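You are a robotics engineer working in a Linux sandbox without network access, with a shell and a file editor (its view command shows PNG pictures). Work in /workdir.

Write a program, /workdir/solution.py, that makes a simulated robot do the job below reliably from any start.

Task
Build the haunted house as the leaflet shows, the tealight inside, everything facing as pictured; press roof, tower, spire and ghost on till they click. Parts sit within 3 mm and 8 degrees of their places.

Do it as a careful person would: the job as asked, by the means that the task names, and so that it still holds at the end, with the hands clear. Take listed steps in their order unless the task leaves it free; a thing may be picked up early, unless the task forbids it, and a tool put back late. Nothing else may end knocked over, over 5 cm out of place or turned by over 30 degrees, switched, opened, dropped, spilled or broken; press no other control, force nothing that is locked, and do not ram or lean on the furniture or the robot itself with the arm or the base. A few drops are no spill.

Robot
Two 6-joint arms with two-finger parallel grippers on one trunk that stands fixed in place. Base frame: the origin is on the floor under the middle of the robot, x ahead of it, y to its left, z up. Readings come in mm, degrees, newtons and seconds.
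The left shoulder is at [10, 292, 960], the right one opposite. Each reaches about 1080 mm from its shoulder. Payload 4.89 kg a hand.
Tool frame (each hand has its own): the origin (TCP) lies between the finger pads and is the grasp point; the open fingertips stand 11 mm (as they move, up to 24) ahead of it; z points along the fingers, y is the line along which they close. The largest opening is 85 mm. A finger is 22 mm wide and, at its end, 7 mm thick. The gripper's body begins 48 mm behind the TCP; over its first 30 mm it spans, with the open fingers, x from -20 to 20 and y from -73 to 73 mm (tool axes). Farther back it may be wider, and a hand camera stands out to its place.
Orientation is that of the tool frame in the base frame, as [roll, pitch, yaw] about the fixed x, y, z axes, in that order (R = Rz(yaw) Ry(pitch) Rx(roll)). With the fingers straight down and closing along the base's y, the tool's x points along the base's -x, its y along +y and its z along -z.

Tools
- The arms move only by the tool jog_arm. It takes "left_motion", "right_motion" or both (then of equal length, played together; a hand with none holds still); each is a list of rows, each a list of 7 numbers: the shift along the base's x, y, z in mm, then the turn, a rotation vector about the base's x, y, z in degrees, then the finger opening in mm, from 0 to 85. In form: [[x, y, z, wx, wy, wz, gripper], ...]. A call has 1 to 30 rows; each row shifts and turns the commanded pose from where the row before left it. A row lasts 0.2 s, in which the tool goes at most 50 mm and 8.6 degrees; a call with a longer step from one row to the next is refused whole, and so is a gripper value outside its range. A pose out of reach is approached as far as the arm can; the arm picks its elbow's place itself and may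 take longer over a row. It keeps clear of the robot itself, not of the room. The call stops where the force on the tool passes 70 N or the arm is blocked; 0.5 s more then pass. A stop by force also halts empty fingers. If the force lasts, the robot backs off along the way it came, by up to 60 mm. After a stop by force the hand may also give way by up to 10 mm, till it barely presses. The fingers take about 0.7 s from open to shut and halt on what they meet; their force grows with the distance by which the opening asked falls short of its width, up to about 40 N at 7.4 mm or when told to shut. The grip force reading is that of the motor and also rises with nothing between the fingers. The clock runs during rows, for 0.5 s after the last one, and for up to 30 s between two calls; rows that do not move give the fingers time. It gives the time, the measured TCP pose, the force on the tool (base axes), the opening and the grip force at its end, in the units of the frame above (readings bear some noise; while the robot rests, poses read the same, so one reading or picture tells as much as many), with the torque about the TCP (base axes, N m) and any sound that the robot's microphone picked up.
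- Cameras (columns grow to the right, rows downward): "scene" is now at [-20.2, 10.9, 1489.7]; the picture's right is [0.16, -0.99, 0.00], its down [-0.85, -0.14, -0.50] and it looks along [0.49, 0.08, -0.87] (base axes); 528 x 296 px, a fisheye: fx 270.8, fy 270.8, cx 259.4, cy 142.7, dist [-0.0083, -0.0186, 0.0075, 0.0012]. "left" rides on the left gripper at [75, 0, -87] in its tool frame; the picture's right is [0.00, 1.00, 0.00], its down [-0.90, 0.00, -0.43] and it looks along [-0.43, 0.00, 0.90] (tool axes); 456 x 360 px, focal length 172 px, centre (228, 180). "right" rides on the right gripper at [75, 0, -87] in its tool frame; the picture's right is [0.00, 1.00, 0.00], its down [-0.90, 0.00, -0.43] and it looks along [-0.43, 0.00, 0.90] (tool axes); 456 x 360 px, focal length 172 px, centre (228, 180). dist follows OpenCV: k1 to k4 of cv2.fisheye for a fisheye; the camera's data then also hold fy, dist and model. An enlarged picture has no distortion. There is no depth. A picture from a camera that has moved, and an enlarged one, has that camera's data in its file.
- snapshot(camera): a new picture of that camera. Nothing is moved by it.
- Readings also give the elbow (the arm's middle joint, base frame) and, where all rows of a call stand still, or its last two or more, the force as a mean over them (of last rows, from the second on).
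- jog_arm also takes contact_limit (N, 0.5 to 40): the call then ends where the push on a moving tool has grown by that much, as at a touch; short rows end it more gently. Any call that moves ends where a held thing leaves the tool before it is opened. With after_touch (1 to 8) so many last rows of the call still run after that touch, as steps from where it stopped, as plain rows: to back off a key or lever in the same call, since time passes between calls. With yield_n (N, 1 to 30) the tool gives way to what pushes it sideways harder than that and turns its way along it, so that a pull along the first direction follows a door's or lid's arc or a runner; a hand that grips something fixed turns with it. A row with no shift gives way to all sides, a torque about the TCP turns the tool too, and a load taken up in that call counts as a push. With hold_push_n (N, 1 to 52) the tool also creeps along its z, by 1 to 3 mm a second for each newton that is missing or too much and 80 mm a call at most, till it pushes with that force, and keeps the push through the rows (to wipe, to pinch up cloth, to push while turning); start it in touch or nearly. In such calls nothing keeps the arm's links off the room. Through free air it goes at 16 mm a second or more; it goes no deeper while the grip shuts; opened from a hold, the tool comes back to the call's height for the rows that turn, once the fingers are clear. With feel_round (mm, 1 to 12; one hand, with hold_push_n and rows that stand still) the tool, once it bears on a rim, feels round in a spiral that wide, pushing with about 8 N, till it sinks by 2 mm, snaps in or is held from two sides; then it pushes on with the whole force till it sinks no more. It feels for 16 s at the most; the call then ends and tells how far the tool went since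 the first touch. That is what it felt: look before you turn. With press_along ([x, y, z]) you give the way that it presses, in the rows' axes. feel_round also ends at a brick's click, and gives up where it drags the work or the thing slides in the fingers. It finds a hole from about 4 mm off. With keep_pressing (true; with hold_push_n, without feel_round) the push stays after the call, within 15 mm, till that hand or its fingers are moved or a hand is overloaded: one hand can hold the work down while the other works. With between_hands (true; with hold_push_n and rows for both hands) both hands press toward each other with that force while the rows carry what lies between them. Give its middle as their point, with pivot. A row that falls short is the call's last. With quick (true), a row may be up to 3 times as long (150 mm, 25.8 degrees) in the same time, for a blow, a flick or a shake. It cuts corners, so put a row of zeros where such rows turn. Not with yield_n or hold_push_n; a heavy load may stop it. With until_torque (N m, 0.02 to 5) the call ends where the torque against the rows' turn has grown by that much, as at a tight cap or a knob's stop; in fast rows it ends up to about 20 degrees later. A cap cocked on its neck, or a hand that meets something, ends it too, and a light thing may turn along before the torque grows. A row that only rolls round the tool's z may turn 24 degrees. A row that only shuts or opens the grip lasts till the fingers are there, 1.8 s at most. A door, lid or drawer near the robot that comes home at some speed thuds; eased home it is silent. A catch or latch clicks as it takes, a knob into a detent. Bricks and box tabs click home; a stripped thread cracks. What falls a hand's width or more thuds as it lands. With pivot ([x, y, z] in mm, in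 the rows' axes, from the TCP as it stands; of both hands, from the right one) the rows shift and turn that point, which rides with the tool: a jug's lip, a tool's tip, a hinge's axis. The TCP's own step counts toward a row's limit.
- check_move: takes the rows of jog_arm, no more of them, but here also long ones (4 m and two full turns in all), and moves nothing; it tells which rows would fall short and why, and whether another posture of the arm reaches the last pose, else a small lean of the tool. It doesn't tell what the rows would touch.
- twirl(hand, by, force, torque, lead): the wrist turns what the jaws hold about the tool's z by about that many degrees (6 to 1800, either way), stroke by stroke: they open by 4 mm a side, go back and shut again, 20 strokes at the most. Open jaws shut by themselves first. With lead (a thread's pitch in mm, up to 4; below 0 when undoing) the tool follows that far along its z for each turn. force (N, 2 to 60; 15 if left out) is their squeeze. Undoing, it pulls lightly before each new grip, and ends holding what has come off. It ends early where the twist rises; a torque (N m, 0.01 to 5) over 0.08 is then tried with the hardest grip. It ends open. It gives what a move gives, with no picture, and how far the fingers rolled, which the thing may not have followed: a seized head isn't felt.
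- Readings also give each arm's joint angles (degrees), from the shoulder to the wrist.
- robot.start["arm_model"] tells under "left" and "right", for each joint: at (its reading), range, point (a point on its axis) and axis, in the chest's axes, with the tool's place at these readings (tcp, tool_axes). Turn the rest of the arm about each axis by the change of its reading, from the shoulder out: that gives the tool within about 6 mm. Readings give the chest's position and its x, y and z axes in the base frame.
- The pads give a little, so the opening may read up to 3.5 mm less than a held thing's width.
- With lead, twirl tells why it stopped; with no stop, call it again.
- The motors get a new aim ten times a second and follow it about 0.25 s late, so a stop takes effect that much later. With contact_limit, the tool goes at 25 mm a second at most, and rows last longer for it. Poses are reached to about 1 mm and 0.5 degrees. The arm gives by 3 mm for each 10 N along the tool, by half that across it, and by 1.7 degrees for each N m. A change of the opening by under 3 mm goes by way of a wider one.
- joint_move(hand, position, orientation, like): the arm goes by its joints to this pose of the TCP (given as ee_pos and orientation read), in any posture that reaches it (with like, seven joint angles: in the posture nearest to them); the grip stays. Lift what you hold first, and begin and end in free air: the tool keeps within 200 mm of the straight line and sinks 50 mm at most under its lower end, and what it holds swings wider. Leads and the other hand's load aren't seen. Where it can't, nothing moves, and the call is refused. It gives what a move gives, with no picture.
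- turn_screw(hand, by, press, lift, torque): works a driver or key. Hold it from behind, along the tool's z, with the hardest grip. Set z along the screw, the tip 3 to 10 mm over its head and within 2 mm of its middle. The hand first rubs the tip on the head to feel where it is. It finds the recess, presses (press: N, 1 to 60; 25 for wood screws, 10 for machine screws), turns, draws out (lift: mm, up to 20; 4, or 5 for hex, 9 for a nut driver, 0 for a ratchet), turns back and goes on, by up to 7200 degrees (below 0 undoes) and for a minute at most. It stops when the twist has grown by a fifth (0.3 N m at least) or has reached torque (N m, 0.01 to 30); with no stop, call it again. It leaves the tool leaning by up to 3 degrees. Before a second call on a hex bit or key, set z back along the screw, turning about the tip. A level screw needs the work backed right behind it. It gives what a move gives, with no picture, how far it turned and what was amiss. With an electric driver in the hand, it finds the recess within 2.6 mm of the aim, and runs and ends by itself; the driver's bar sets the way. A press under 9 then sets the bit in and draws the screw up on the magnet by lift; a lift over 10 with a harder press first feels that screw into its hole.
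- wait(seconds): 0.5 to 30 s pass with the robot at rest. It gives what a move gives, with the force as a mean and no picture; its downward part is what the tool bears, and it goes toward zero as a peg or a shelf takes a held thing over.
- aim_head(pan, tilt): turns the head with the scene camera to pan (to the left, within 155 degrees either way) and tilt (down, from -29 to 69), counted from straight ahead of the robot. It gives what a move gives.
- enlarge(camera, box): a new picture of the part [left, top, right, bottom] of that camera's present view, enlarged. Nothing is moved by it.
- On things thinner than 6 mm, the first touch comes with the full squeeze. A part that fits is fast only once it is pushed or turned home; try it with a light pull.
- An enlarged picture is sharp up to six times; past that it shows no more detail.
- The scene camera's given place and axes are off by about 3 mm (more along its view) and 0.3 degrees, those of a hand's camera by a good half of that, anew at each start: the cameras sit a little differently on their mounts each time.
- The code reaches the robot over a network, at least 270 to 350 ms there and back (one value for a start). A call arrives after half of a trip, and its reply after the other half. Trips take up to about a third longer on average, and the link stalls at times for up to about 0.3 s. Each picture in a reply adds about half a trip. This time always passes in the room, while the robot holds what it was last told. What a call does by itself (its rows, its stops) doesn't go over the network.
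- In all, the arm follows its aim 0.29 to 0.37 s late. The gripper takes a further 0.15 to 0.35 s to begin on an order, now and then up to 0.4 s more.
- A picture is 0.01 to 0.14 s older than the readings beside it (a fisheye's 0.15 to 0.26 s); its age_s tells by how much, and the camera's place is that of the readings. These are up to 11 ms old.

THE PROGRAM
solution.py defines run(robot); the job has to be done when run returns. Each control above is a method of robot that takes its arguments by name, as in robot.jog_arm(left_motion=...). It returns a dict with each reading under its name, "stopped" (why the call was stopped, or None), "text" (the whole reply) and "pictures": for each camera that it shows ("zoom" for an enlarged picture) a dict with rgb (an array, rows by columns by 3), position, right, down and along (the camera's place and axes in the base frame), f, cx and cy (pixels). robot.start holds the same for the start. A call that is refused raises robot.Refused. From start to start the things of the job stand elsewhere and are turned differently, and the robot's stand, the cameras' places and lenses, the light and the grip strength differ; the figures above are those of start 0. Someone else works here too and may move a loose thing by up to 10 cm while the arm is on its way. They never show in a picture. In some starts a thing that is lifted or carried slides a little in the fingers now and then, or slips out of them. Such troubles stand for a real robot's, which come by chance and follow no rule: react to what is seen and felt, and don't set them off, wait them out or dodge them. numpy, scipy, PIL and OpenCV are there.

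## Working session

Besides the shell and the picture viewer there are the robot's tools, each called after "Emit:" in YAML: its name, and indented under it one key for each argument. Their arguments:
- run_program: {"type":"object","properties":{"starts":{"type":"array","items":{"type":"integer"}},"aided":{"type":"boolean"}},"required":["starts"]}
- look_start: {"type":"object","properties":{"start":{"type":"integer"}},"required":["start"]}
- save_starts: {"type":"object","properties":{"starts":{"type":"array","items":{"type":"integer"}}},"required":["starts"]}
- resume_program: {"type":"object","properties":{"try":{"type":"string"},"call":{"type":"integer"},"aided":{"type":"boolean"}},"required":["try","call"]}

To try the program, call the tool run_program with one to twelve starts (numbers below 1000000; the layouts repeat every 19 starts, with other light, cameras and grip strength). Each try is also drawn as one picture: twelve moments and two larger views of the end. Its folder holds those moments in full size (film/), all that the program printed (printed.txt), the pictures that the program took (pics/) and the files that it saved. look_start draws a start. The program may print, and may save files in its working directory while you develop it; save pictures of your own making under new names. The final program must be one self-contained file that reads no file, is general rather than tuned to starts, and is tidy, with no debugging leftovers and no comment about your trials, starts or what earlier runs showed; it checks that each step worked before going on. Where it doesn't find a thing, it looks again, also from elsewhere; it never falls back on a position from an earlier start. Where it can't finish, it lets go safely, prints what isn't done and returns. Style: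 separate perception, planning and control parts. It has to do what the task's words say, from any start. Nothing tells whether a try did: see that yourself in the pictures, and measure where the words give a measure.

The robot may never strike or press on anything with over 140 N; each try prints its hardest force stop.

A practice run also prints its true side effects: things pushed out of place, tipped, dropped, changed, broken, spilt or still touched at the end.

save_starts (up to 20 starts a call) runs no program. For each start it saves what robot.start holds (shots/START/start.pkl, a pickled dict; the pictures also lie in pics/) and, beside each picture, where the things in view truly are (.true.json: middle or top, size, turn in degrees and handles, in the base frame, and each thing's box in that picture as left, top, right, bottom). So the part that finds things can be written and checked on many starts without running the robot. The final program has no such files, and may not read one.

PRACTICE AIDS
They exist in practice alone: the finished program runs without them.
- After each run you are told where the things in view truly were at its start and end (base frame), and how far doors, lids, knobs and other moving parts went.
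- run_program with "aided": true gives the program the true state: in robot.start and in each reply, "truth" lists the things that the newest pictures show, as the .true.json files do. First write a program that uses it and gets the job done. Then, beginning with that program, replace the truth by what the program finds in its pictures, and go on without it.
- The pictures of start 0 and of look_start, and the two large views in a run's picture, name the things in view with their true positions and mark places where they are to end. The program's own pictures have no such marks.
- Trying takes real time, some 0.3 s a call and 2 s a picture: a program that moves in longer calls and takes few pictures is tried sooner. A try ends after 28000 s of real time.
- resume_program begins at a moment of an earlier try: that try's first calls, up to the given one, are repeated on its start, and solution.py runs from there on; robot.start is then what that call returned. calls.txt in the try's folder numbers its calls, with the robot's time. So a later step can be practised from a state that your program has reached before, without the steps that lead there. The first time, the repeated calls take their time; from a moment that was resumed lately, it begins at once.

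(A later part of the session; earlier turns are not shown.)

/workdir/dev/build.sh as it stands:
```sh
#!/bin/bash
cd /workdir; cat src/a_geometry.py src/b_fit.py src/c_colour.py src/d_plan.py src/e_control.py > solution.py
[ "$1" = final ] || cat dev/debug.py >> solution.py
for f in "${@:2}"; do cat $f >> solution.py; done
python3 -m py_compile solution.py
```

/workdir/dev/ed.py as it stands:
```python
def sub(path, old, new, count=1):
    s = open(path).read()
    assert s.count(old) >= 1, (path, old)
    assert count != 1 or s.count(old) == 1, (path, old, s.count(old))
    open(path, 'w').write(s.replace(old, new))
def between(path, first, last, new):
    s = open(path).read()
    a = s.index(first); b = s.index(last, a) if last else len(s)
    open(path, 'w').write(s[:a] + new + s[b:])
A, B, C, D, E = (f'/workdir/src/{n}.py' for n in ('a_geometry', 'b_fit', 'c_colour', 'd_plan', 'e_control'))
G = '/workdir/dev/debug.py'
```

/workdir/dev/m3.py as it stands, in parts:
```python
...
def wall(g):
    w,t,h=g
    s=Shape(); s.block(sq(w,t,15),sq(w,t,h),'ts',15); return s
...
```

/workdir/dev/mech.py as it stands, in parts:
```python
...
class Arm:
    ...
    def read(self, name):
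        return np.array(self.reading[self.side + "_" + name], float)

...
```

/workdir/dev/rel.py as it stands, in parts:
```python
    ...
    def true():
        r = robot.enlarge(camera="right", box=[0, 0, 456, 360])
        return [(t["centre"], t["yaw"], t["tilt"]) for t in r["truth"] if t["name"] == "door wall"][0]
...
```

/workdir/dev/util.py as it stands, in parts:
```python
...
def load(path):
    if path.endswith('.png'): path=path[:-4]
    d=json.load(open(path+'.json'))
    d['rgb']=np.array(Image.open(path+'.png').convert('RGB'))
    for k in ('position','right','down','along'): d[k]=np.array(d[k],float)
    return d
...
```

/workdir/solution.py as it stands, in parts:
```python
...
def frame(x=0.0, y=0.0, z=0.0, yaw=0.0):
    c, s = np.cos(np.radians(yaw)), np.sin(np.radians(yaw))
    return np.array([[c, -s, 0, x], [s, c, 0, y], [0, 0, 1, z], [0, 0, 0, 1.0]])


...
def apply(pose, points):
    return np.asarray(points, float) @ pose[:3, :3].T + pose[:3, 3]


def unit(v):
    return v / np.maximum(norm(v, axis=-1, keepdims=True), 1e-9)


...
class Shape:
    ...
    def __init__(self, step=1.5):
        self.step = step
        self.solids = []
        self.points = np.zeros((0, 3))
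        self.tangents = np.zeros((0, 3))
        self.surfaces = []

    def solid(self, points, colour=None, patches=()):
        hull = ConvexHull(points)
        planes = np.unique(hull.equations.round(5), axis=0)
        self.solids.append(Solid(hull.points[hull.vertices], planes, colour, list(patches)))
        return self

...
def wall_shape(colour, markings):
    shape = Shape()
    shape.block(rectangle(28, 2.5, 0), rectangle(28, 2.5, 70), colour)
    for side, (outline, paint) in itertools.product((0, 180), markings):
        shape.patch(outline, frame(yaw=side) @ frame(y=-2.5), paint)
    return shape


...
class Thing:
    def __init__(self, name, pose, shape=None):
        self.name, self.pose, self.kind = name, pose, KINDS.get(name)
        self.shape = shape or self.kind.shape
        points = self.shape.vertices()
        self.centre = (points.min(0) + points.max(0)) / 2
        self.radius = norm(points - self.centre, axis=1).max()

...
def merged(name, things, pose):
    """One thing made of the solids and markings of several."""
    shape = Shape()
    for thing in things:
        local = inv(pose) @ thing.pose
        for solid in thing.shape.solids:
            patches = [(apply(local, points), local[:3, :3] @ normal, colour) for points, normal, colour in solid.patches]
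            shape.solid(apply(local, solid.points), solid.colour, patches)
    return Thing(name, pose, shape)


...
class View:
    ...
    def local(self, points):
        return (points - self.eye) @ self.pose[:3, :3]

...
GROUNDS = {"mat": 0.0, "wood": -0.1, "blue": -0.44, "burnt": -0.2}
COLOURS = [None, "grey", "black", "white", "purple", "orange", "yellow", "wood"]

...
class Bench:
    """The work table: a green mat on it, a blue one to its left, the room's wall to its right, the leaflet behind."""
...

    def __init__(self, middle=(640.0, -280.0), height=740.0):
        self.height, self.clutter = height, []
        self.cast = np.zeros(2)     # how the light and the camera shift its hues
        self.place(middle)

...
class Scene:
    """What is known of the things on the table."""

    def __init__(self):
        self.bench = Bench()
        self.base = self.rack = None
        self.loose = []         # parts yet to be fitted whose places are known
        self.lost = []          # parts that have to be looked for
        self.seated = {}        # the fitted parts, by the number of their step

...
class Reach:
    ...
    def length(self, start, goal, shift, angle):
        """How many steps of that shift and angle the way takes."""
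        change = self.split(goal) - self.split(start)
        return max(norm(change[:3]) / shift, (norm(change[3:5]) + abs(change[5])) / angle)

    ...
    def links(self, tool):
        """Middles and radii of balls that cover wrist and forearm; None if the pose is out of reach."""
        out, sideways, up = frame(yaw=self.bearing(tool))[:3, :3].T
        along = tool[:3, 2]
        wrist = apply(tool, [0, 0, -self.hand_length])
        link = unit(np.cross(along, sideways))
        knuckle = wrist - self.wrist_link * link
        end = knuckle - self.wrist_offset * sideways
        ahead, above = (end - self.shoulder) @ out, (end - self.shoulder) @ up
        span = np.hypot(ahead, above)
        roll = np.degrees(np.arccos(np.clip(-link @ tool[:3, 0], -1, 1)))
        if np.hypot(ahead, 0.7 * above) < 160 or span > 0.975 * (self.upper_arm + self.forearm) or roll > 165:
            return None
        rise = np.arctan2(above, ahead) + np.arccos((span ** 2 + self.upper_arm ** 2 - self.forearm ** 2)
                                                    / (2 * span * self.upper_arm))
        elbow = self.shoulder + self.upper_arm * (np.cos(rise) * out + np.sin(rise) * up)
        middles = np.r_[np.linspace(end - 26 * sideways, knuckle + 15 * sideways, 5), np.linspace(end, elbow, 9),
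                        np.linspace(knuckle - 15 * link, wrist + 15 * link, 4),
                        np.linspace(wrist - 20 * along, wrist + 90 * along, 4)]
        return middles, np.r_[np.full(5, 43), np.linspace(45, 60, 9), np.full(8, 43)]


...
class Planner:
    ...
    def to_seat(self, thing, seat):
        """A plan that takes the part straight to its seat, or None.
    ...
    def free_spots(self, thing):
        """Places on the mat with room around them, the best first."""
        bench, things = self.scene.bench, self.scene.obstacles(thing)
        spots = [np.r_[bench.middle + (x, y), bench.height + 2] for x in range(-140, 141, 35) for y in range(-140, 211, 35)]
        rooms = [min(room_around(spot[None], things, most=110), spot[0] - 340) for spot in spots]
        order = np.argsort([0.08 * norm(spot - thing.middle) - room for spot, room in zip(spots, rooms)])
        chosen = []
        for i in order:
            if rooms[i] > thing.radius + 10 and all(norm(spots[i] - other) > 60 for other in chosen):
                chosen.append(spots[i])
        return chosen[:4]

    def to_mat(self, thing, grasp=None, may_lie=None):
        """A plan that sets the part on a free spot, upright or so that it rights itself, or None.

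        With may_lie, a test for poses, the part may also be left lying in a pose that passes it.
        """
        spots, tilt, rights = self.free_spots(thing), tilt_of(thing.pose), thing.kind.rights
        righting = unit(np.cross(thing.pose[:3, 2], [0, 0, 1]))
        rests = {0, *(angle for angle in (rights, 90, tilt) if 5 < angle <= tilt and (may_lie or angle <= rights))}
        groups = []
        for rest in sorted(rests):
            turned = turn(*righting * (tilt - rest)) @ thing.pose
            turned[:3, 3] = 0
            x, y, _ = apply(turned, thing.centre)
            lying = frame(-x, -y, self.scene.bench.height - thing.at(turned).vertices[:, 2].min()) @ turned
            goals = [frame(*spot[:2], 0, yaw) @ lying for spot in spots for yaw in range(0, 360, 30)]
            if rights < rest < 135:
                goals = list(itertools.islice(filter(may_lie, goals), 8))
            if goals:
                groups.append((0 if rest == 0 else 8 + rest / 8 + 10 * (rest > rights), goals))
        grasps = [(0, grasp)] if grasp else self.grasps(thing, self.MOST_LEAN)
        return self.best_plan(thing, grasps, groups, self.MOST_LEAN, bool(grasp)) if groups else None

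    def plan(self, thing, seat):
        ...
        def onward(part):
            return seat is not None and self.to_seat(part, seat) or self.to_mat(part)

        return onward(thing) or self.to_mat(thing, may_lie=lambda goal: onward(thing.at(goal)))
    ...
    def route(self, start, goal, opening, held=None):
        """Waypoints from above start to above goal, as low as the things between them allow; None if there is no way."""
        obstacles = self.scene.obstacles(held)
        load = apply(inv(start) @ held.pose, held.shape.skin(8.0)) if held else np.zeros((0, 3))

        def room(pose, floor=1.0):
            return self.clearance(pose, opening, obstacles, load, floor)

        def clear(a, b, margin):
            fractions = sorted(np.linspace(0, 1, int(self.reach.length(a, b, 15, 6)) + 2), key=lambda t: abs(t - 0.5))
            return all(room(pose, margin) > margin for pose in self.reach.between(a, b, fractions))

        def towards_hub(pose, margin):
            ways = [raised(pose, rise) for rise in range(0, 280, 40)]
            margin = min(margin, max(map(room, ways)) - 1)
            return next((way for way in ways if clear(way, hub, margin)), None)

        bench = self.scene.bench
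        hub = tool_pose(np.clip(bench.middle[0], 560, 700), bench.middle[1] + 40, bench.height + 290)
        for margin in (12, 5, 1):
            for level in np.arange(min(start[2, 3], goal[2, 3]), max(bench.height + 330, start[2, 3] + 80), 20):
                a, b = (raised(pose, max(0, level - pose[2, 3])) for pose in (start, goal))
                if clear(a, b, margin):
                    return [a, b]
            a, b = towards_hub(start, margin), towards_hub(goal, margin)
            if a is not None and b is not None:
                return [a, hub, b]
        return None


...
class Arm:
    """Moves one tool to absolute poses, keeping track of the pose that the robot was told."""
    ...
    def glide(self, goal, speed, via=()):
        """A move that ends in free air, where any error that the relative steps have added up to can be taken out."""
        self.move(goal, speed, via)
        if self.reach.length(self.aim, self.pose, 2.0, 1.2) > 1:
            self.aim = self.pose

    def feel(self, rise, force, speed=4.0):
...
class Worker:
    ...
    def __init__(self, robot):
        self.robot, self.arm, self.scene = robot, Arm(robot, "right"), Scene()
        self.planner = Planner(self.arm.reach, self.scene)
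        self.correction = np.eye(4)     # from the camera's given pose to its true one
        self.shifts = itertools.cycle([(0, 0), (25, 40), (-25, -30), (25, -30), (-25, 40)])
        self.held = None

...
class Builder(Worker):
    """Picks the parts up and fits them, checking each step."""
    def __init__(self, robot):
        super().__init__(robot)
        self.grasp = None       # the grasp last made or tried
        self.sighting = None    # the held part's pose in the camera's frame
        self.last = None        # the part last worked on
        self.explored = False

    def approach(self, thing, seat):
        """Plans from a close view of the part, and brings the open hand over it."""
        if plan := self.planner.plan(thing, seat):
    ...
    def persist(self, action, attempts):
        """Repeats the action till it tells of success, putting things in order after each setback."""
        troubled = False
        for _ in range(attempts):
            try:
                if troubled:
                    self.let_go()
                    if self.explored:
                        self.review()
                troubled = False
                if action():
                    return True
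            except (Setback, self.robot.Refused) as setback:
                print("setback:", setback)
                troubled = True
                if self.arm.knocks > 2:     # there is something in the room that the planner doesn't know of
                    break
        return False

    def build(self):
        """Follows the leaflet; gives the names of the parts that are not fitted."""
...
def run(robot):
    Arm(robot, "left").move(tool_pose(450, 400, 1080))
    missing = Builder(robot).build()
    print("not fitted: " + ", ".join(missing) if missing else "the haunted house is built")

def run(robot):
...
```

```bash
cd /workdir && cp -r src old/src_026 && cat > /tmp/e1.py <<'E'
exec(open('/workdir/dev/ed.py').read())
sub(D, """        middles = np.r_[np.linspace(end - 26""", """        if along @ sideways < -0.8 or link @ unit(end - elbow) < -0.57:      # the wrist would fold onto the forearm
            return None
        middles = np.r_[np.linspace(end - 26""")
sub(D, """        spots = [np.r_[bench.middle + (x, y), bench.height + 2] for x in range(-140, 141, 35) for y in range(-140, 211, 35)]
""", """        spots = [np.r_[bench.middle + offset, bench.height + 2]
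                 for offset in itertools.product(range(-140, 141, 35), range(-140, 211, 35))]
""")
sub(D, """            if goals:
                groups.append((0 if rest == 0 else 8 + rest / 8 + 10 * (rest > rights), goals))
""", """            topples = rights == 0 and tilt > 45     # a thin part that is stood up by a leaning hand
            if goals:
                groups.append((35 * topples if rest == 0 else 8 + rest / 8 + 10 * (rest > rights), goals))
        groups.sort(key=lambda group: group[0])
""")
sub(D, """            return seat is not None and self.to_seat(part, seat) or self.to_mat(part)
""", """            return seat is not None and self.to_seat(part, seat) or part.kind.rights and self.to_mat(part)
""")
sub(E, """        if self.reach.length(self.aim, self.pose, 2.0, 1.2) > 1:
            self.aim = self.pose
""", """        if self.reach.length(self.aim, self.pose, 3.5, 1.5) > 1:
            self.aim, = self.reach.between(self.aim, self.pose, [0.5])
""")
sub(E, """        self.robot, self.arm, self.scene = robot, Arm(robot, "right"), Scene()
""", """        self.robot, self.arm = robot, Arm(robot, "right")
        self.scene = Scene(Bench(self.arm.reach.shoulder[:2] + (630, 10)))
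""")
sub(C, """    def __init__(self, middle=(640.0, -280.0), height=740.0):
        self.height, self.clutter = height, []
""", """    def __init__(self, middle):
        \"\"\"The middle is where the search for the mat begins; like the height, it is measured before use.\"\"\"
        self.height, self.clutter = TABLE_HEIGHT, []
""")
sub(C, """    def __init__(self):
        self.bench = Bench()
""", """    def __init__(self, bench):
        self.bench = bench
""")
sub(C, """COLOURS = [None,""", """TABLE_HEIGHT = 740.0            # that of a usual table, as a first guess
COLOURS = [None,""")
sub(E, """        self.explored = False

""", """        self.explored = False
        self.trouble = None     # the last setback

""")
sub(E, """                print("setback:", setback)
                troubled = True
""", """                troubled, self.trouble = True, str(setback)
""")
sub(E, """    missing = Builder(robot).build()
    print("not fitted: " + ", ".join(missing) if missing else "the haunted house is built")
""", """    builder = Builder(robot)
    if missing := builder.build():
        print(f"Not fitted: {', '.join(missing)}. Last setback: {builder.trouble}.")
    else:
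        print("The haunted house is built.")
""")
E
python3 /tmp/e1.py && dev/build.sh final && awk 'length>120{print FILENAME":"FNR": "length}' src/*.py; python3 -m pyflakes solution.py 2>&1 | head; grep -n "Scene()\|Bench()" dev/*.py | head -20
```

```text
src/a_geometry.py:379: 122
src/d_plan.py:258: 121
python3.13: No module named pyflakes
dev/t1.py:12:    b=Bench(); ok=b.find_mat(views); b.find_leaflet([wide])
dev/t10.py:15:    sc=Scene(); pl=Planner(Reach(S,'right'),sc); p=pose_of(S,'right')
dev/t10.py:18:S=pickle.load(open(f'/workdir/shots/7/start.pkl','rb')); sc=Scene(); sc.bench.place((772,-252)); pl=Planner(Reach(S,'right'),sc)
dev/t12.py:7:    sc=Scene(); b=sc.bench; b.find_mat(V); c=b.cast
dev/t16.py:15:    v=View(head(st)); b=Bench(); ok=b.find_mat([v]); o+=f'{s}:{(b.middle-m).astype(int) if ok else None} '
dev/t18.py:9:        b=Bench(); t=time.time(); r=b.cast+0 if b.find_mat([v]) else None; o+=f' {(b.middle-m).astype(int)} {np.round(r,2)}' if r is not None else ' None'
dev/t19.py:4:    V=[View(load(f)) for f in pics(run)[:5]]; b=Bench(); b.find_mat(V[1:])
dev/t4.py:6:    sc=Scene(); sc.bench=Bench((w[0]+33,w[1]-164)); sc.bench.leaflet=sc.bench.leaflet@frame(20)
dev/t9.py:10:    b=Bench(); ok=b.find_mat([v])
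```

View /workdir/runs/024_start28/film.png

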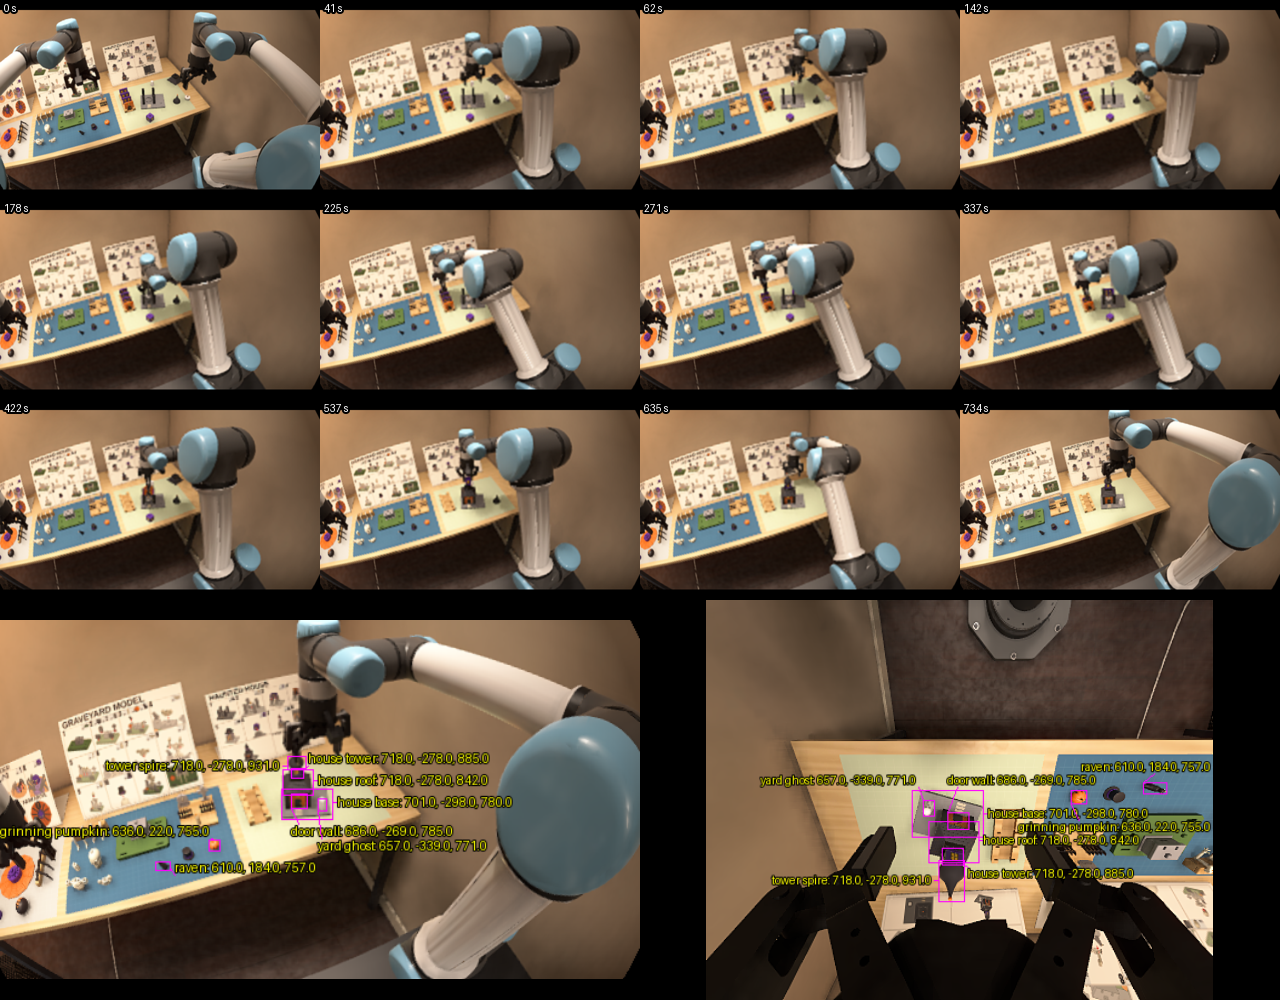

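```bash
cd /workdir && ls pics | head -40; ls runs | head -8; ls runs/001_start0/pics | head -40; ls runs/024_start28/pics | tail -8
```

```text
h10.png
h16.png
h18.png
h20.png
h4.png
h7.png
m.png
m1.png
m2.png
002_start1
003_start1
004_start1
005_start1
006_start1
007_start1
008_start1
009_start1
361_zoom.json
361_zoom.png
362_zoom.json
362_zoom.png
364_right.json
364_right.png
365_scene.json
365_scene.pngls: cannot access 'runs/001_start0/pics': No such file or directory
```

```bash
cd /workdir && ls runs | head -3; ls runs/00[0-2]*/pics | head -60; ls runs/002_start1; cat dev/mont.py
```

```text
002_start1
003_start1
004_start1
000_left.json
000_left.png
000_right.json
000_right.png
000_scene.json
000_scene.png
pics
import sys,glob
from PIL import Image, ImageDraw
def mont(files,cols,out,rot=0,scale=1):
    ims=[Image.open(f).convert('RGB').rotate(rot) for f in files]
    w=int(max(i.width for i in ims)*scale); h=int(max(i.height for i in ims)*scale)
    rows=(len(ims)+cols-1)//cols
    W=Image.new('RGB',(w*cols,h*rows))
    for i,im in enumerate(ims):
        im=im.resize((int(im.width*scale),int(im.height*scale)),Image.LANCZOS)
        ImageDraw.Draw(im).text((2,2),files[i].split('/')[-1][:-4],fill=(0,255,255))
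        W.paste(im,((i%cols)*w,(i//cols)*h))
    W.save(out)
if __name__=='__main__':
    mont(sys.argv[4:],int(sys.argv[1]),'/workdir/pics/m.png',int(sys.argv[2]),float(sys.argv[3]))
```

```bash
cd /workdir && for r in runs/00[3-9]*; do echo $r $(ls $r/pics | grep -c png) $(ls $r/pics | grep zoom.png | head -12 | tr '\n' ' '); done; ls /workdir /workdir/dev
```

```text
runs/003_start1 12 001_zoom.png 002_zoom.png 003_zoom.png 006_zoom.png 007_zoom.png 009_zoom.png 010_zoom.png 011_zoom.png
runs/004_start1 17 003_zoom.png 004_zoom.png 005_zoom.png 006_zoom.png 007_zoom.png 009_zoom.png 010_zoom.png 011_zoom.png 014_zoom.png 015_zoom.png 016_zoom.png 017_zoom.png
runs/005_start1 43 005_zoom.png 006_zoom.png 007_zoom.png 008_zoom.png 011_zoom.png 012_zoom.png 014_zoom.png 015_zoom.png 016_zoom.png 020_zoom.png 021_zoom.png 024_zoom.png
runs/006_start1 19 013_zoom.png 014_zoom.png 017_zoom.png 018_zoom.png 019_zoom.png 021_zoom.png 025_zoom.png 030_zoom.png 034_zoom.png 037_zoom.png 041_zoom.png 043_zoom.png
runs/007_start1 3
runs/008_start1 52 004_zoom.png 006_zoom.png 009_zoom.png 013_zoom.png 017_zoom.png 028_zoom.png 033_zoom.png 034_zoom.png 049_zoom.png 055_zoom.png 064_zoom.png 069_zoom.png
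runs/009_start1 9 006_zoom.png 007_zoom.png 011_zoom.png 014_zoom.png 016_zoom.png
runs/009_start12 6 006_zoom.png 007_zoom.png
runs/009_start15 6 006_zoom.png 007_zoom.png
runs/009_start16 6 006_zoom.png 007_zoom.png
runs/009_start18 6 006_zoom.png 007_zoom.png
runs/009_start2 6 006_zoom.png 007_zoom.png
runs/009_start3 6 006_zoom.png 007_zoom.png
runs/009_start6 6 006_zoom.png 007_zoom.png
/workdir:
__pycache__
dev
old
pics
runs
shots
solution.py
src
start0

/workdir/dev:
build.sh
cases.py
col.py
col2.py
debug.py
ed.py
head.py
lab.py
lg.py
m1.py
m2.py
m3.py
m4.py
m5.py
mech.py
mont.py
probe.py
r1.py
rel.py
sab.py
t1.py
t10.py
t11.py
t12.py
t13.py
t13b.py
t14.py
t15.py
t16.py
t17.py
t18.py
t19.py
t2.py
t20.py
t3.py
t4.py
t5.py
t6.py
t7.py
t8.py
t9.py
util.py
vis.py
x1.py
```

```bash
cd /workdir && python3 dev/mont.py 4 0 0.6 runs/003_start1/pics/*zoom.png runs/004_start1/pics/*zoom.png
```

```text
(no output)
```

View /workdir/pics/m.png

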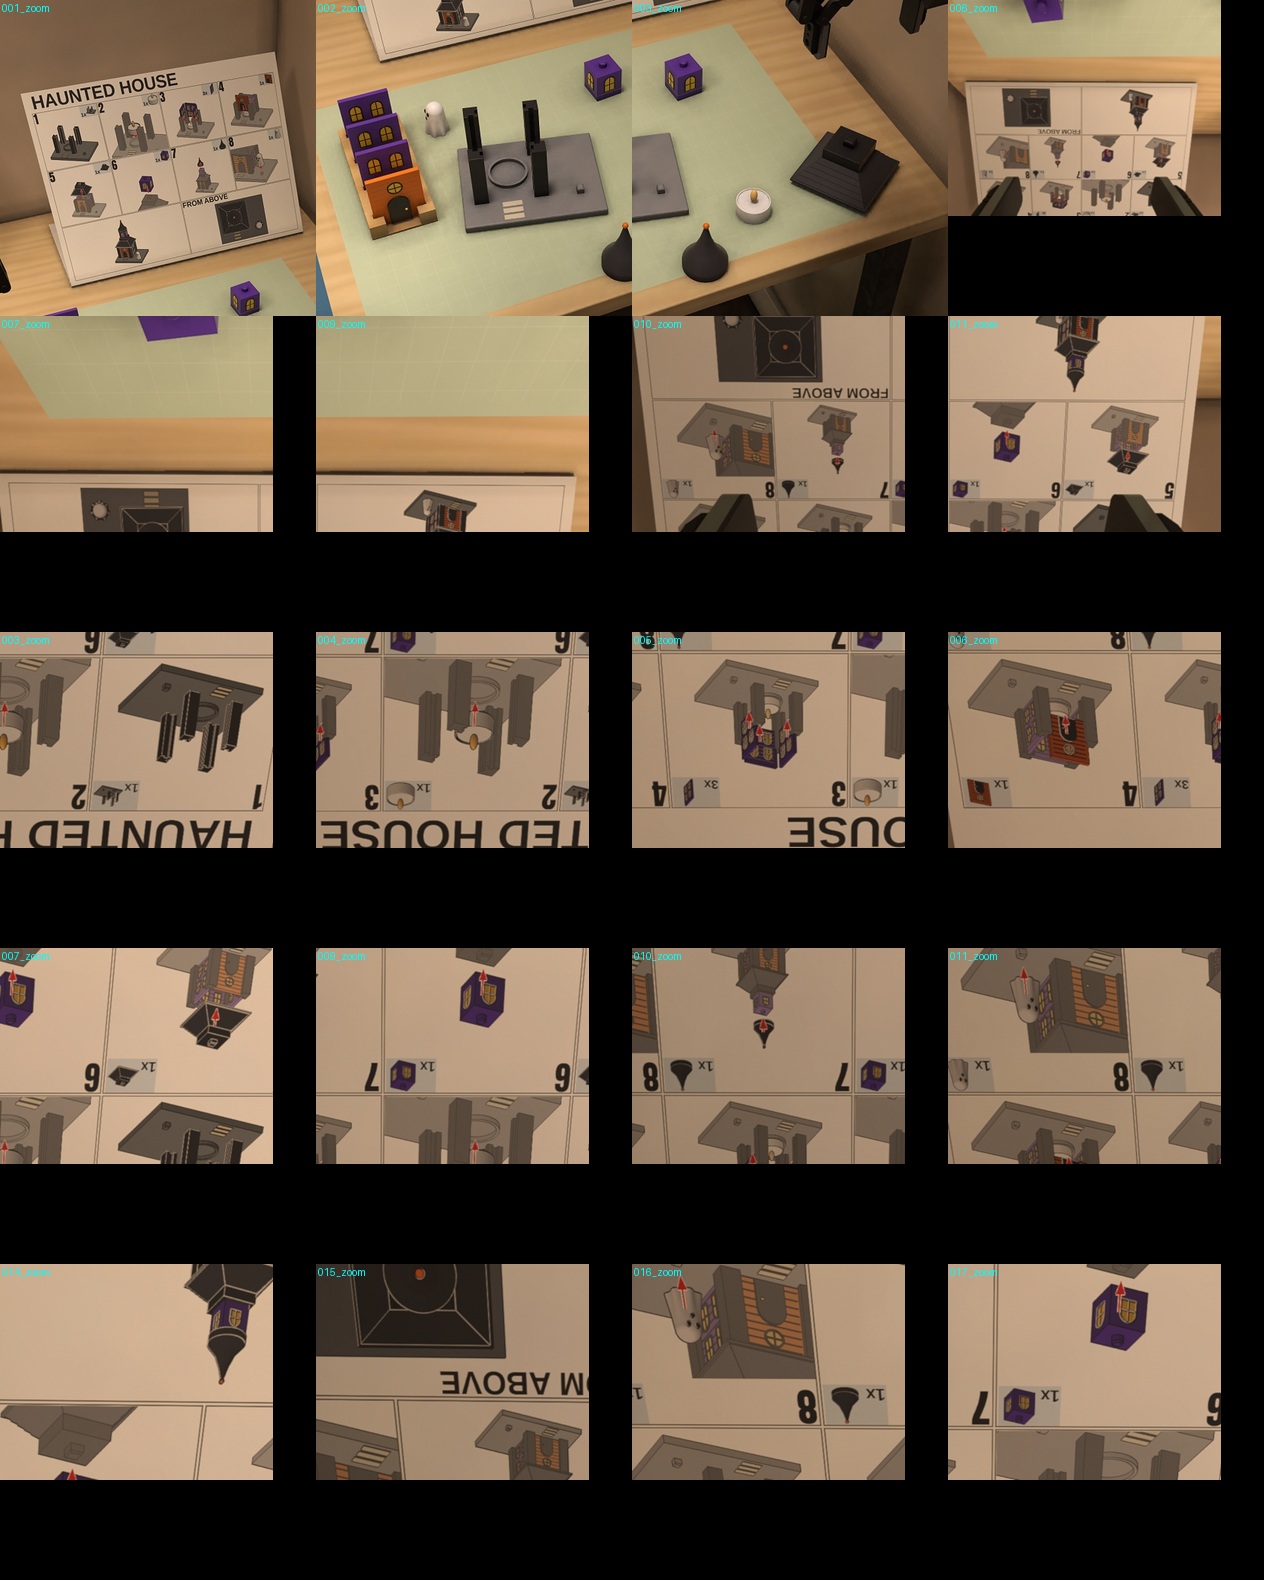

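```bash
cd /workdir && python3 - <<'E'
import json,glob,numpy as np
for s in range(38):
    T={}
    for f in glob.glob(f'shots/{s}/pics/*.true.json'):
        j=json.load(open(f)); j=j if isinstance(j,list) else j.get('things',j)
        for t in j: T[(t['name'],tuple(t['centre']))]=t
    d=[t for t in T.values() if t['name']=='door wall']; w=[t for t in T.values() if t['name']=='window wall']; b=[t for t in T.values() if t['name']=='house base']
    if d and w:
        v=np.mean([t['centre'] for t in w],0)-d[0]['centre']
        print(s,'rackdir-90',round(np.degrees(np.arctan2(v[1],v[0]))-90),'door',d[0]['yaw'],'win',[t['yaw'] for t in w],'base',b and b[0]['yaw'])
    if s==0: print(d[0])
E
cat runs/024_start28/printed.txt | tail -3; grep -h "door wall" runs/02[2-4]*/log.txt | grep "plan seat" | cut -c1-200 | head -20
```

```text
0 rackdir-90 -90 door -90.0 win [-90.0, -90.0, -90.0] base -1.0
{'name': 'door wall', 'centre': [689.0, -88.0, 778.0], 'size': [56.0, 8.0, 70.0], 'yaw': -90.0, 'tilt': 0, 'foot_top_z': [743.0, 813.0], 'box': [136, 157, 177, 172]}
1 rackdir-90 -90 door -90.0 win [-90.0, -90.0, -90.0] base -102.0
2 rackdir-90 -90 door -90.0 win [-90.0, -90.0, -90.0] base -4.0
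3 rackdir-90 -90 door -90.0 win [-90.0, -90.0, -90.0] base 61.0
4 rackdir-90 -90 door -90.0 win [-90.0, -90.0, -90.0] base 92.0
5 rackdir-90 -90 door -90.0 win [-90.0, -90.0, -90.0] base -163.0
6 rackdir-90 -90 door -90.0 win [-90.0, -90.0, -90.0] base -144.0
7 rackdir-90 -90 door -90.0 win [-90.0, -90.0, -90.0] base -84.0
8 rackdir-90 -90 door -90.0 win [-90.0, -90.0, -90.0] base 178.0
9 rackdir-90 -90 door -90.0 win [-90.0, -90.0, -90.0] base -107.0
10 rackdir-90 -90 door -90.0 win [-90.0, -90.0, -90.0] base 91.0
11 rackdir-90 -90 door -90.0 win [-90.0, -90.0, -90.0] base -91.0
12 rackdir-90 -90 door -90.0 win [-90.0, -90.0, -90.0] base 100.0
13 rackdir-90 -90 door -90.0 win [-90.0, -90.0, -90.0] base -5.0
14 rackdir-90 -90 door -90.0 win [-90.0, -90.0, -90.0] base 143.0
15 rackdir-90 -90 door -90.0 win [-90.0, -90.0, -90.0] base 70.0
16 rackdir-90 -90 door -90.0 win [-90.0, -90.0, -90.0] base -83.0
17 rackdir-90 -90 door -90.0 win [-90.0, -90.0, -90.0] base 21.0
18 rackdir-90 -90 door -90.0 win [-90.0, -90.0, -90.0] base -75.0
19 rackdir-90 -90 door -90.0 win [-90.0, -90.0, -90.0] base -1.0
20 rackdir-90 -90 door -90.0 win [-90.0, -90.0, -90.0] base -102.0
21 rackdir-90 -90 door -90.0 win [-90.0, -90.0, -90.0] base -4.0
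22 rackdir-90 -90 door -90.0 win [-90.0, -90.0, -90.0] base 61.0
23 rackdir-90 -90 door -90.0 win [-90.0, -90.0, -90.0] base 92.0
24 rackdir-90 -90 door -90.0 win [-90.0, -90.0, -90.0] base -163.0
25 rackdir-90 -90 door -90.0 win [-90.0, -90.0, -90.0] base -144.0
26 rackdir-90 -90 door -90.0 win [-90.0, -90.0, -90.0] base -84.0
27 rackdir-90 -90 door -90.0 win [-90.0, -90.0, -90.0] base 178.0
28 rackdir-90 -90 door -90.0 win [-90.0, -90.0, -90.0] base -107.0
29 rackdir-90 -90 door -90.0 win [-90.0, -90.0, -90.0] base 91.0
30 rackdir-90 -90 door -90.0 win [-90.0, -90.0, -90.0] base -91.0
31 rackdir-90 -90 door -90.0 win [-90.0, -90.0, -90.0] base 99.0
32 rackdir-90 -90 door -90.0 win [-90.0, -90.0, -90.0] base -5.0
33 rackdir-90 -90 door -90.0 win [-90.0, -90.0, -90.0] base 143.0
34 rackdir-90 -90 door -90.0 win [-90.0, -90.0, -90.0] base 70.0
35 rackdir-90 -90 door -90.0 win [-90.0, -90.0, -90.0] base -83.0
36 rackdir-90 -90 door -90.0 win [-90.0, -90.0, -90.0] base 21.0
37 rackdir-90 -90 door -90.0 win [-90.0, -90.0, -90.0] base -75.0
the haunted house is built
CHECK ok
  plan seat door wall 0.3s ('tool', array([640., -86., 817.,   0.,   0.,  90.]), 5, 22, 'to', array([ 703., -271.,  824.,    0.,   -0.,  -38.]), 'tilt', 0, 'z', 750)
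  plan seat door wall 0.3s ('tool', array([638., -88., 817.,   0.,  -0.,  90.]), 5, 22, 'to', array([ 703., -271.,  824.,    0.,   -0.,  -38.]), 'tilt', 0, 'z', 750)
  plan seat door wall 0.3s ('tool', array([640., -90., 817.,   0.,   0.,  90.]), 5, 22, 'to', array([ 630., -295.,  824.,   -0.,   -0.,   70.]), 'tilt', 0, 'z', 750)
  plan seat door wall 0.4s ('tool', array([639., -88., 817.,   0.,  -0.,  90.]), 5, 22, 'to', array([ 630., -295.,  824.,   -0.,   -0.,   70.]), 'tilt', 0, 'z', 750)
  plan seat door wall 0.3s ('tool', array([ 539., -189.,  817.,    0.,    0.,   90.]), 5, 22, 'to', array([ 678., -404.,  824.,    0.,   -0.,  -82.]), 'tilt', 0, 'z', 750)
  plan seat door wall 0.4s ('tool', array([ 538., -188.,  817.,   -0.,    0.,   90.]), 5, 22, 'to', array([ 678., -404.,  824.,   -0.,   -0.,  -82.]), 'tilt', 0, 'z', 750)
  plan seat door wall 0.2s ('tool', array([689., -86., 817.,   0.,   0.,  90.]), 5, 22, 'to', array([ 756., -249.,  824.,   -0.,    0.,   21.]), 'tilt', 0, 'z', 749)
  plan seat door wall 0.2s ('tool', array([688., -88., 817.,   0.,  -0.,  90.]), 5, 22, 'to', array([ 756., -249.,  824.,   -0.,    0.,   21.]), 'tilt', 0, 'z', 749)
  plan seat door wall 0.3s ('tool', array([439., -89., 817.,   0.,   0.,  91.]), 5, 22, 'to', array([ 410., -231.,  824.,   -0.,   -0.,  -75.]), 'tilt', 0, 'z', 750)
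  plan seat door wall 0.3s ('tool', array([439., -89., 817.,   0.,   0.,  90.]), 5, 22, 'to', array([ 410., -231.,  824.,   -0.,   -0.,  -75.]), 'tilt', 0, 'z', 750)
  plan seat door wall 0.2s ('tool', array([689., -87., 817.,   0.,   0.,  90.]), 5, 22, 'to', array([ 669., -206.,  824.,   -0.,    0.,   78.]), 'tilt', 0, 'z', 750)
  plan seat door wall 0.3s ('tool', array([688., -88., 817.,   0.,  -0.,  90.]), 5, 22, 'to', array([ 669., -206.,  824.,   -0.,    0.,   78.]), 'tilt', 0, 'z', 750)
  plan seat door wall 0.2s ('tool', array([ 688., -138.,  817.,    0.,    0.,   91.]), 5, 22, 'to', array([ 688., -269.,  824.,   -0.,    0.,   73.]), 'tilt', 0, 'z', 750)
  plan seat door wall 0.2s ('tool', array([ 689., -139.,  817.,    0.,    0.,   90.]), 5, 22, 'to', array([ 688., -269.,  824.,   -0.,    0.,   73.]), 'tilt', 0, 'z', 750)
  plan seat door wall 0.2s ('tool', array([739., -88., 817.,   0.,   0.,  91.]), 5, 22, 'to', array([ 827., -306.,  824.,   -0.,    0.,   -5.]), 'tilt', 0, 'z', 750)
  plan seat door wall 0.2s ('tool', array([738., -88., 817.,   0.,   0.,  90.]), 5, 22, 'to', array([ 827., -306.,  824.,   -0.,    0.,   -5.]), 'tilt', 0, 'z', 750)
```

```bash
cd /workdir && python3 - <<'E'
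import re,glob
fs=[]
for r in sorted(glob.glob('runs/02[2-4]_*')):
    try: L=open(r+'/log.txt').read()
    except: continue
    m=re.findall(r'rest door wall (\[[^\]]*\]).*?(ov\d+)',L); h=re.findall(r'held door wall.*?(ov\d+).*?\[\((.*)\)\]',L); b=re.findall(r'rest base (\[[^\]]*\])',L)
    print(r, h[-1:] , b[-1])
E
python3 dev/mont.py 4 180 0.7 $(ls runs/022_start1[5-8]/ov*door_wall.jpg | head -16)
```

```text
runs/022_start14 [('ov050', '[703.0, -269.0, 864.0], 142.0, 0')] [670.3 -274.2 740.2 yaw 142.6 tilt 0.0]
runs/022_start15 [('ov048', '[628.0, -296.0, 866.0], -109.0, 0')] [618.7 -263.2 740.0 yaw 69.7 tilt 0.0]
runs/022_start16 [('ov044', '[680.0, -404.0, 874.0], 97.0, 0')] [703.8 -422.6 740.0 yaw -82.4 tilt 0.0]
runs/022_start17 [('ov044', '[756.0, -249.0, 873.0], -160.0, 0')] [769.6 -220.5 739.4 yaw 20.7 tilt 0.0]
runs/022_start18 [('ov052', '[410.0, -230.0, 873.0], 104.0, 0')] [437.9 -249.2 740.0 yaw -75.3 tilt 0.0]Traceback (most recent call last):
  File "<stdin>", line 7, in <module>
IndexError: list index out of range
```

View /workdir/pics/m.png

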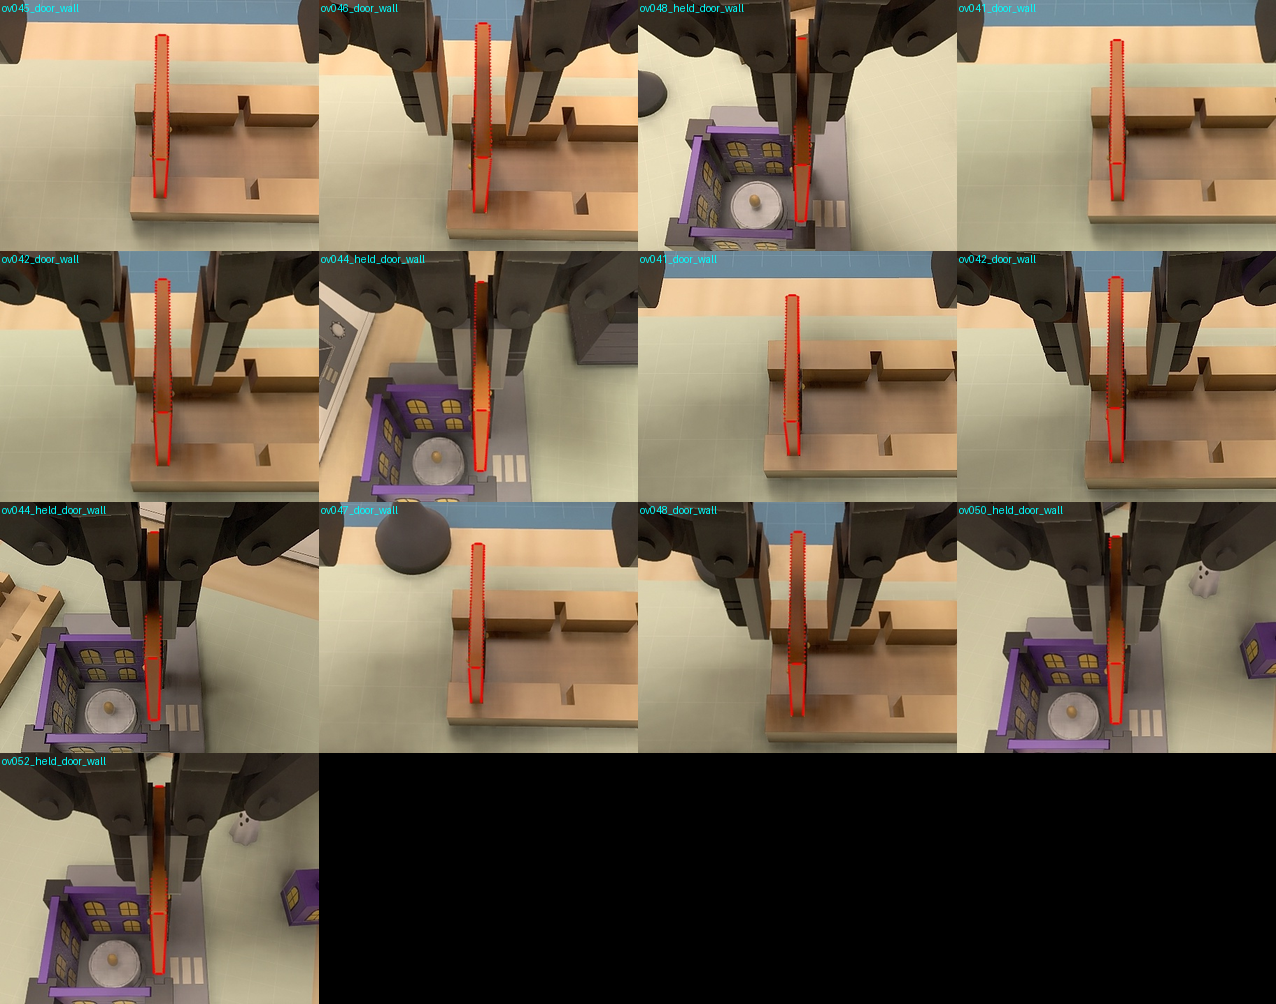

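```bash
cd /workdir && cat > /tmp/e2.py <<'E'
exec(open('/workdir/dev/ed.py').read())
sub(A, """            patches = [(apply(local, points), local[:3, :3] @ normal, colour) for points, normal, colour in solid.patches]
""", """            patches = [(apply(local, points), local[:3, :3] @ normal, paint) for points, normal, paint in solid.patches]
""")
sub(A, "for side, (outline, paint) in", "for side, (outline, ink) in")
sub(A, "frame(y=-2.5), paint)", "frame(y=-2.5), ink)")
sub(A, "local[:3, :3] @ normal, paint) for points, normal, paint in", "local[:3, :3] @ normal, ink) for points, normal, ink in")
sub(D, "Waypoints from above start to above goal, as low as the things between them allow; None if there is no way.", "Waypoints from above start to above goal, as low as the things between allow; None if there is no way.")
E
python3 /tmp/e2.py; dev/build.sh final; awk 'length>120{print FILENAME":"FNR": "length}' src/*.py; sed -i 's/sc=Scene(); sc.bench=Bench(\(.*\)); sc.bench.leaflet/sc=Scene(Bench(\1)); sc.bench.leaflet/' dev/t4.py; cat dev/t4.py; cat dev/t13b.py
python3 - <<'E'
import ast,re
s=open('/workdir/solution.py').read(); t=ast.parse(s)
names=[n.name for n in ast.walk(t) if isinstance(n,(ast.FunctionDef,ast.ClassDef))]+[x.id for n in ast.walk(t) if isinstance(n,ast.Assign) for g in n.targets for x in ast.walk(g) if isinstance(x,ast.Name)]
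print('unused',[n for n in set(names) if len(re.findall(r'\b'+n+r'\b',s))<2])
E
```

```text
from lab import *
import time
globals().update({k:v for k,v in source('a_geometry.py','b_fit.py','c_colour.py','d_plan.py').items() if k!='__name__'})
def scene_of(s):
    T=truth(s); w=[t for t in T if t['name']=='door wall'][0]['centre']
    sc=Scene(Bench((w[0]+33,w[1]-164))); sc.bench.leaflet=sc.bench.leaflet@frame(20)
    P=frame(*w[:2],743,-90); sc.rack=Thing('rack',P,RACK); sc.loose=[Thing(n,P@p) for n,p in RACK_WALLS]
    for t in T:
        n=NAMES.get(t['name'])
        if n and 'wall' not in n:
            th=Thing(n,frame(*t['centre'][:2],740,t['yaw']))
            if n=='base': sc.base=th
            else: sc.loose.append(th)
    sc.bench.clutter=[Thing('clutter',frame(*w[:2],740),box_shape((35,175),(110,260),(0,78))),Thing('clutter',frame(*w[:2],740),box_shape((-72,-36),(143,190),(0,42)))]
    R=Reach(pickle.load(open(f'/workdir/shots/{s}/start.pkl','rb')),'right')
    return sc,Planner(R,sc)
if __name__=='__main__':
  for s in map(int,sys.argv[1:]):
    sc,pl=scene_of(s); o=f'{s}:'; t0=time.time()
    for name,seat in LEAFLET:
        th=max((t for t in sc.loose if t.name==name),key=lambda t:t.middle[0])
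        for k in range(3):
            t1=time.time(); p=pl.to_seat(th,seat); fin=bool(p); p=p or pl.to_mat(th)
            if not p: o+=f' {name} FAIL'; break
            ob=sc.obstacles(th); T2=p.goal@inv(th.pose)@p.grasp.tool
            c1=pl.clearance(p.grasp.tool,p.grasp.opening,ob); c2=pl.clearance(T2,p.grasp.opening,ob)
            th2=th.pose; th.pose=raised(th.pose,6); rt=pl.route(raised(p.grasp.tool,6),raised(T2,th.kind.entry+18 if fin else 20),p.grasp.width,th)
            lean=tilt_of(p.grasp.tool@DOWN)
            if lean>1 or not fin or min(c1,c2)<5 or not rt or len(rt)>2 or time.time()-t1>4: o+=f' {name}{"" if fin else "*"}(lean {lean:.0f} c {c1:.0f}/{c2:.0f} o{p.grasp.opening-p.grasp.width:.0f} {len(rt) if rt else "NOROUTE"} {time.time()-t1:.0f}s)'
            th.pose=p.goal
            if fin: break
        sc.seat(th,sc.open_steps()[0])
    print(o,round(time.time()-t0),flush=True)
from t4 import *
COM={'tealight':10,'roof':20,'tower':19,'spire':13,'ghost':17,'window wall':35,'door wall':35}
def settle(th,pose):
    """drop onto the table: tip over hull facets till stable"""
    V=th.shape.vertices(); com=np.array([0,0,COM[th.name]]); H=ConvexHull(V)
    d=pose[:3,:3].T@[0,0,-1.]
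    for _ in range(4000):
        v=V[np.argmax(V@d)]-com; g=v-(v@d)*d; d=unit(d-0.004*unit(g))
    n=H.equations[np.argmax(H.equations[:,:3]@d),:3]
    w=pose[:3,:3]@n; ax=np.cross(w,[0,0,-1]); ang=np.degrees(np.arccos(np.clip(-w[2],-1,1)))
    c=apply(pose,com); P=frame(*c)@turn(*unit(ax)*ang)@frame(*-c)@pose
    return raised(P,740-th.at(P).vertices[:,2].min())
if __name__=='__main__':
  for seed in range(int(sys.argv[1]),int(sys.argv[2])):
    rng=np.random.default_rng(seed); s=seed%19; sc,pl=scene_of(s); ST=eval(sys.argv[3]) if len(sys.argv)>3 else [0,1,3,4,5,6,7,8,2]; step=ST[seed%len(ST)]
    for i in range(step+1):
        th=max((t for t in sc.loose if t.name==LEAFLET[i][0]),key=lambda t:t.middle[0])
        if i<step: sc.seat(th,i)
    a,b=th.middle,apply(sc.base.pose@LEAFLET[step][1],[0,0,0])
    while True:
        P=np.eye(4); P[:3,:3]=Rotation.random(random_state=rng).as_matrix(); P[:3,3]=a+rng.random()*(b-a)+rng.normal(0,35,3)
        th.pose=settle(th,P)
        if tilt_of(th.pose)>20 and room_around(apply(th.pose,th.shape.skin(8)),sc.obstacles(th))>0.5 and sc.bench.in_reach(th.middle): break
    room=room_around(apply(th.pose,th.shape.skin(8)),sc.obstacles(th))
    o=f'{seed} L{s} {th.name} tilt {tilt_of(th.pose):.0f} at {(th.middle[:2]-sc.bench.middle).round()} room {room:.0f}:'; t0=time.time()
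    for k in range(5):
        p=pl.plan(th,LEAFLET[step][1] if th.name!='ghost' or tilt_of(th.pose)<5 else None)
        if not p: o+=' FAIL'; break
        if p.final: o+=f' ok {tilt_of(p.grasp.tool@DOWN):.0f}>{tilt_of(p.goal@inv(th.pose)@p.grasp.tool@DOWN):.0f} z{p.goal[2,3]:.0f}'; break
        T2=p.goal@inv(th.pose)@p.grasp.tool
        o+=f' ({tilt_of(p.grasp.tool@DOWN):.0f}>{tilt_of(T2@DOWN):.0f} rest {tilt_of(p.goal):.0f}'
        old=th.pose; th.pose=raised(old,6)
        o+=')' if pl.route(raised(p.grasp.tool,6),raised(T2,20),p.grasp.width,th) else ' NOROUTE)'
        th.pose=settle(th,p.goal); o+=f' @{th.middle[:2].round()} top {th.pose[:2,2].round(1)} room {room_around(th.middle[None],sc.obstacles(th),most=200):.0f}'
    else: o+=' LOOP'
    print(o,f'{time.time()-t0:.0f}s',flush=True)
unused ['run']
```

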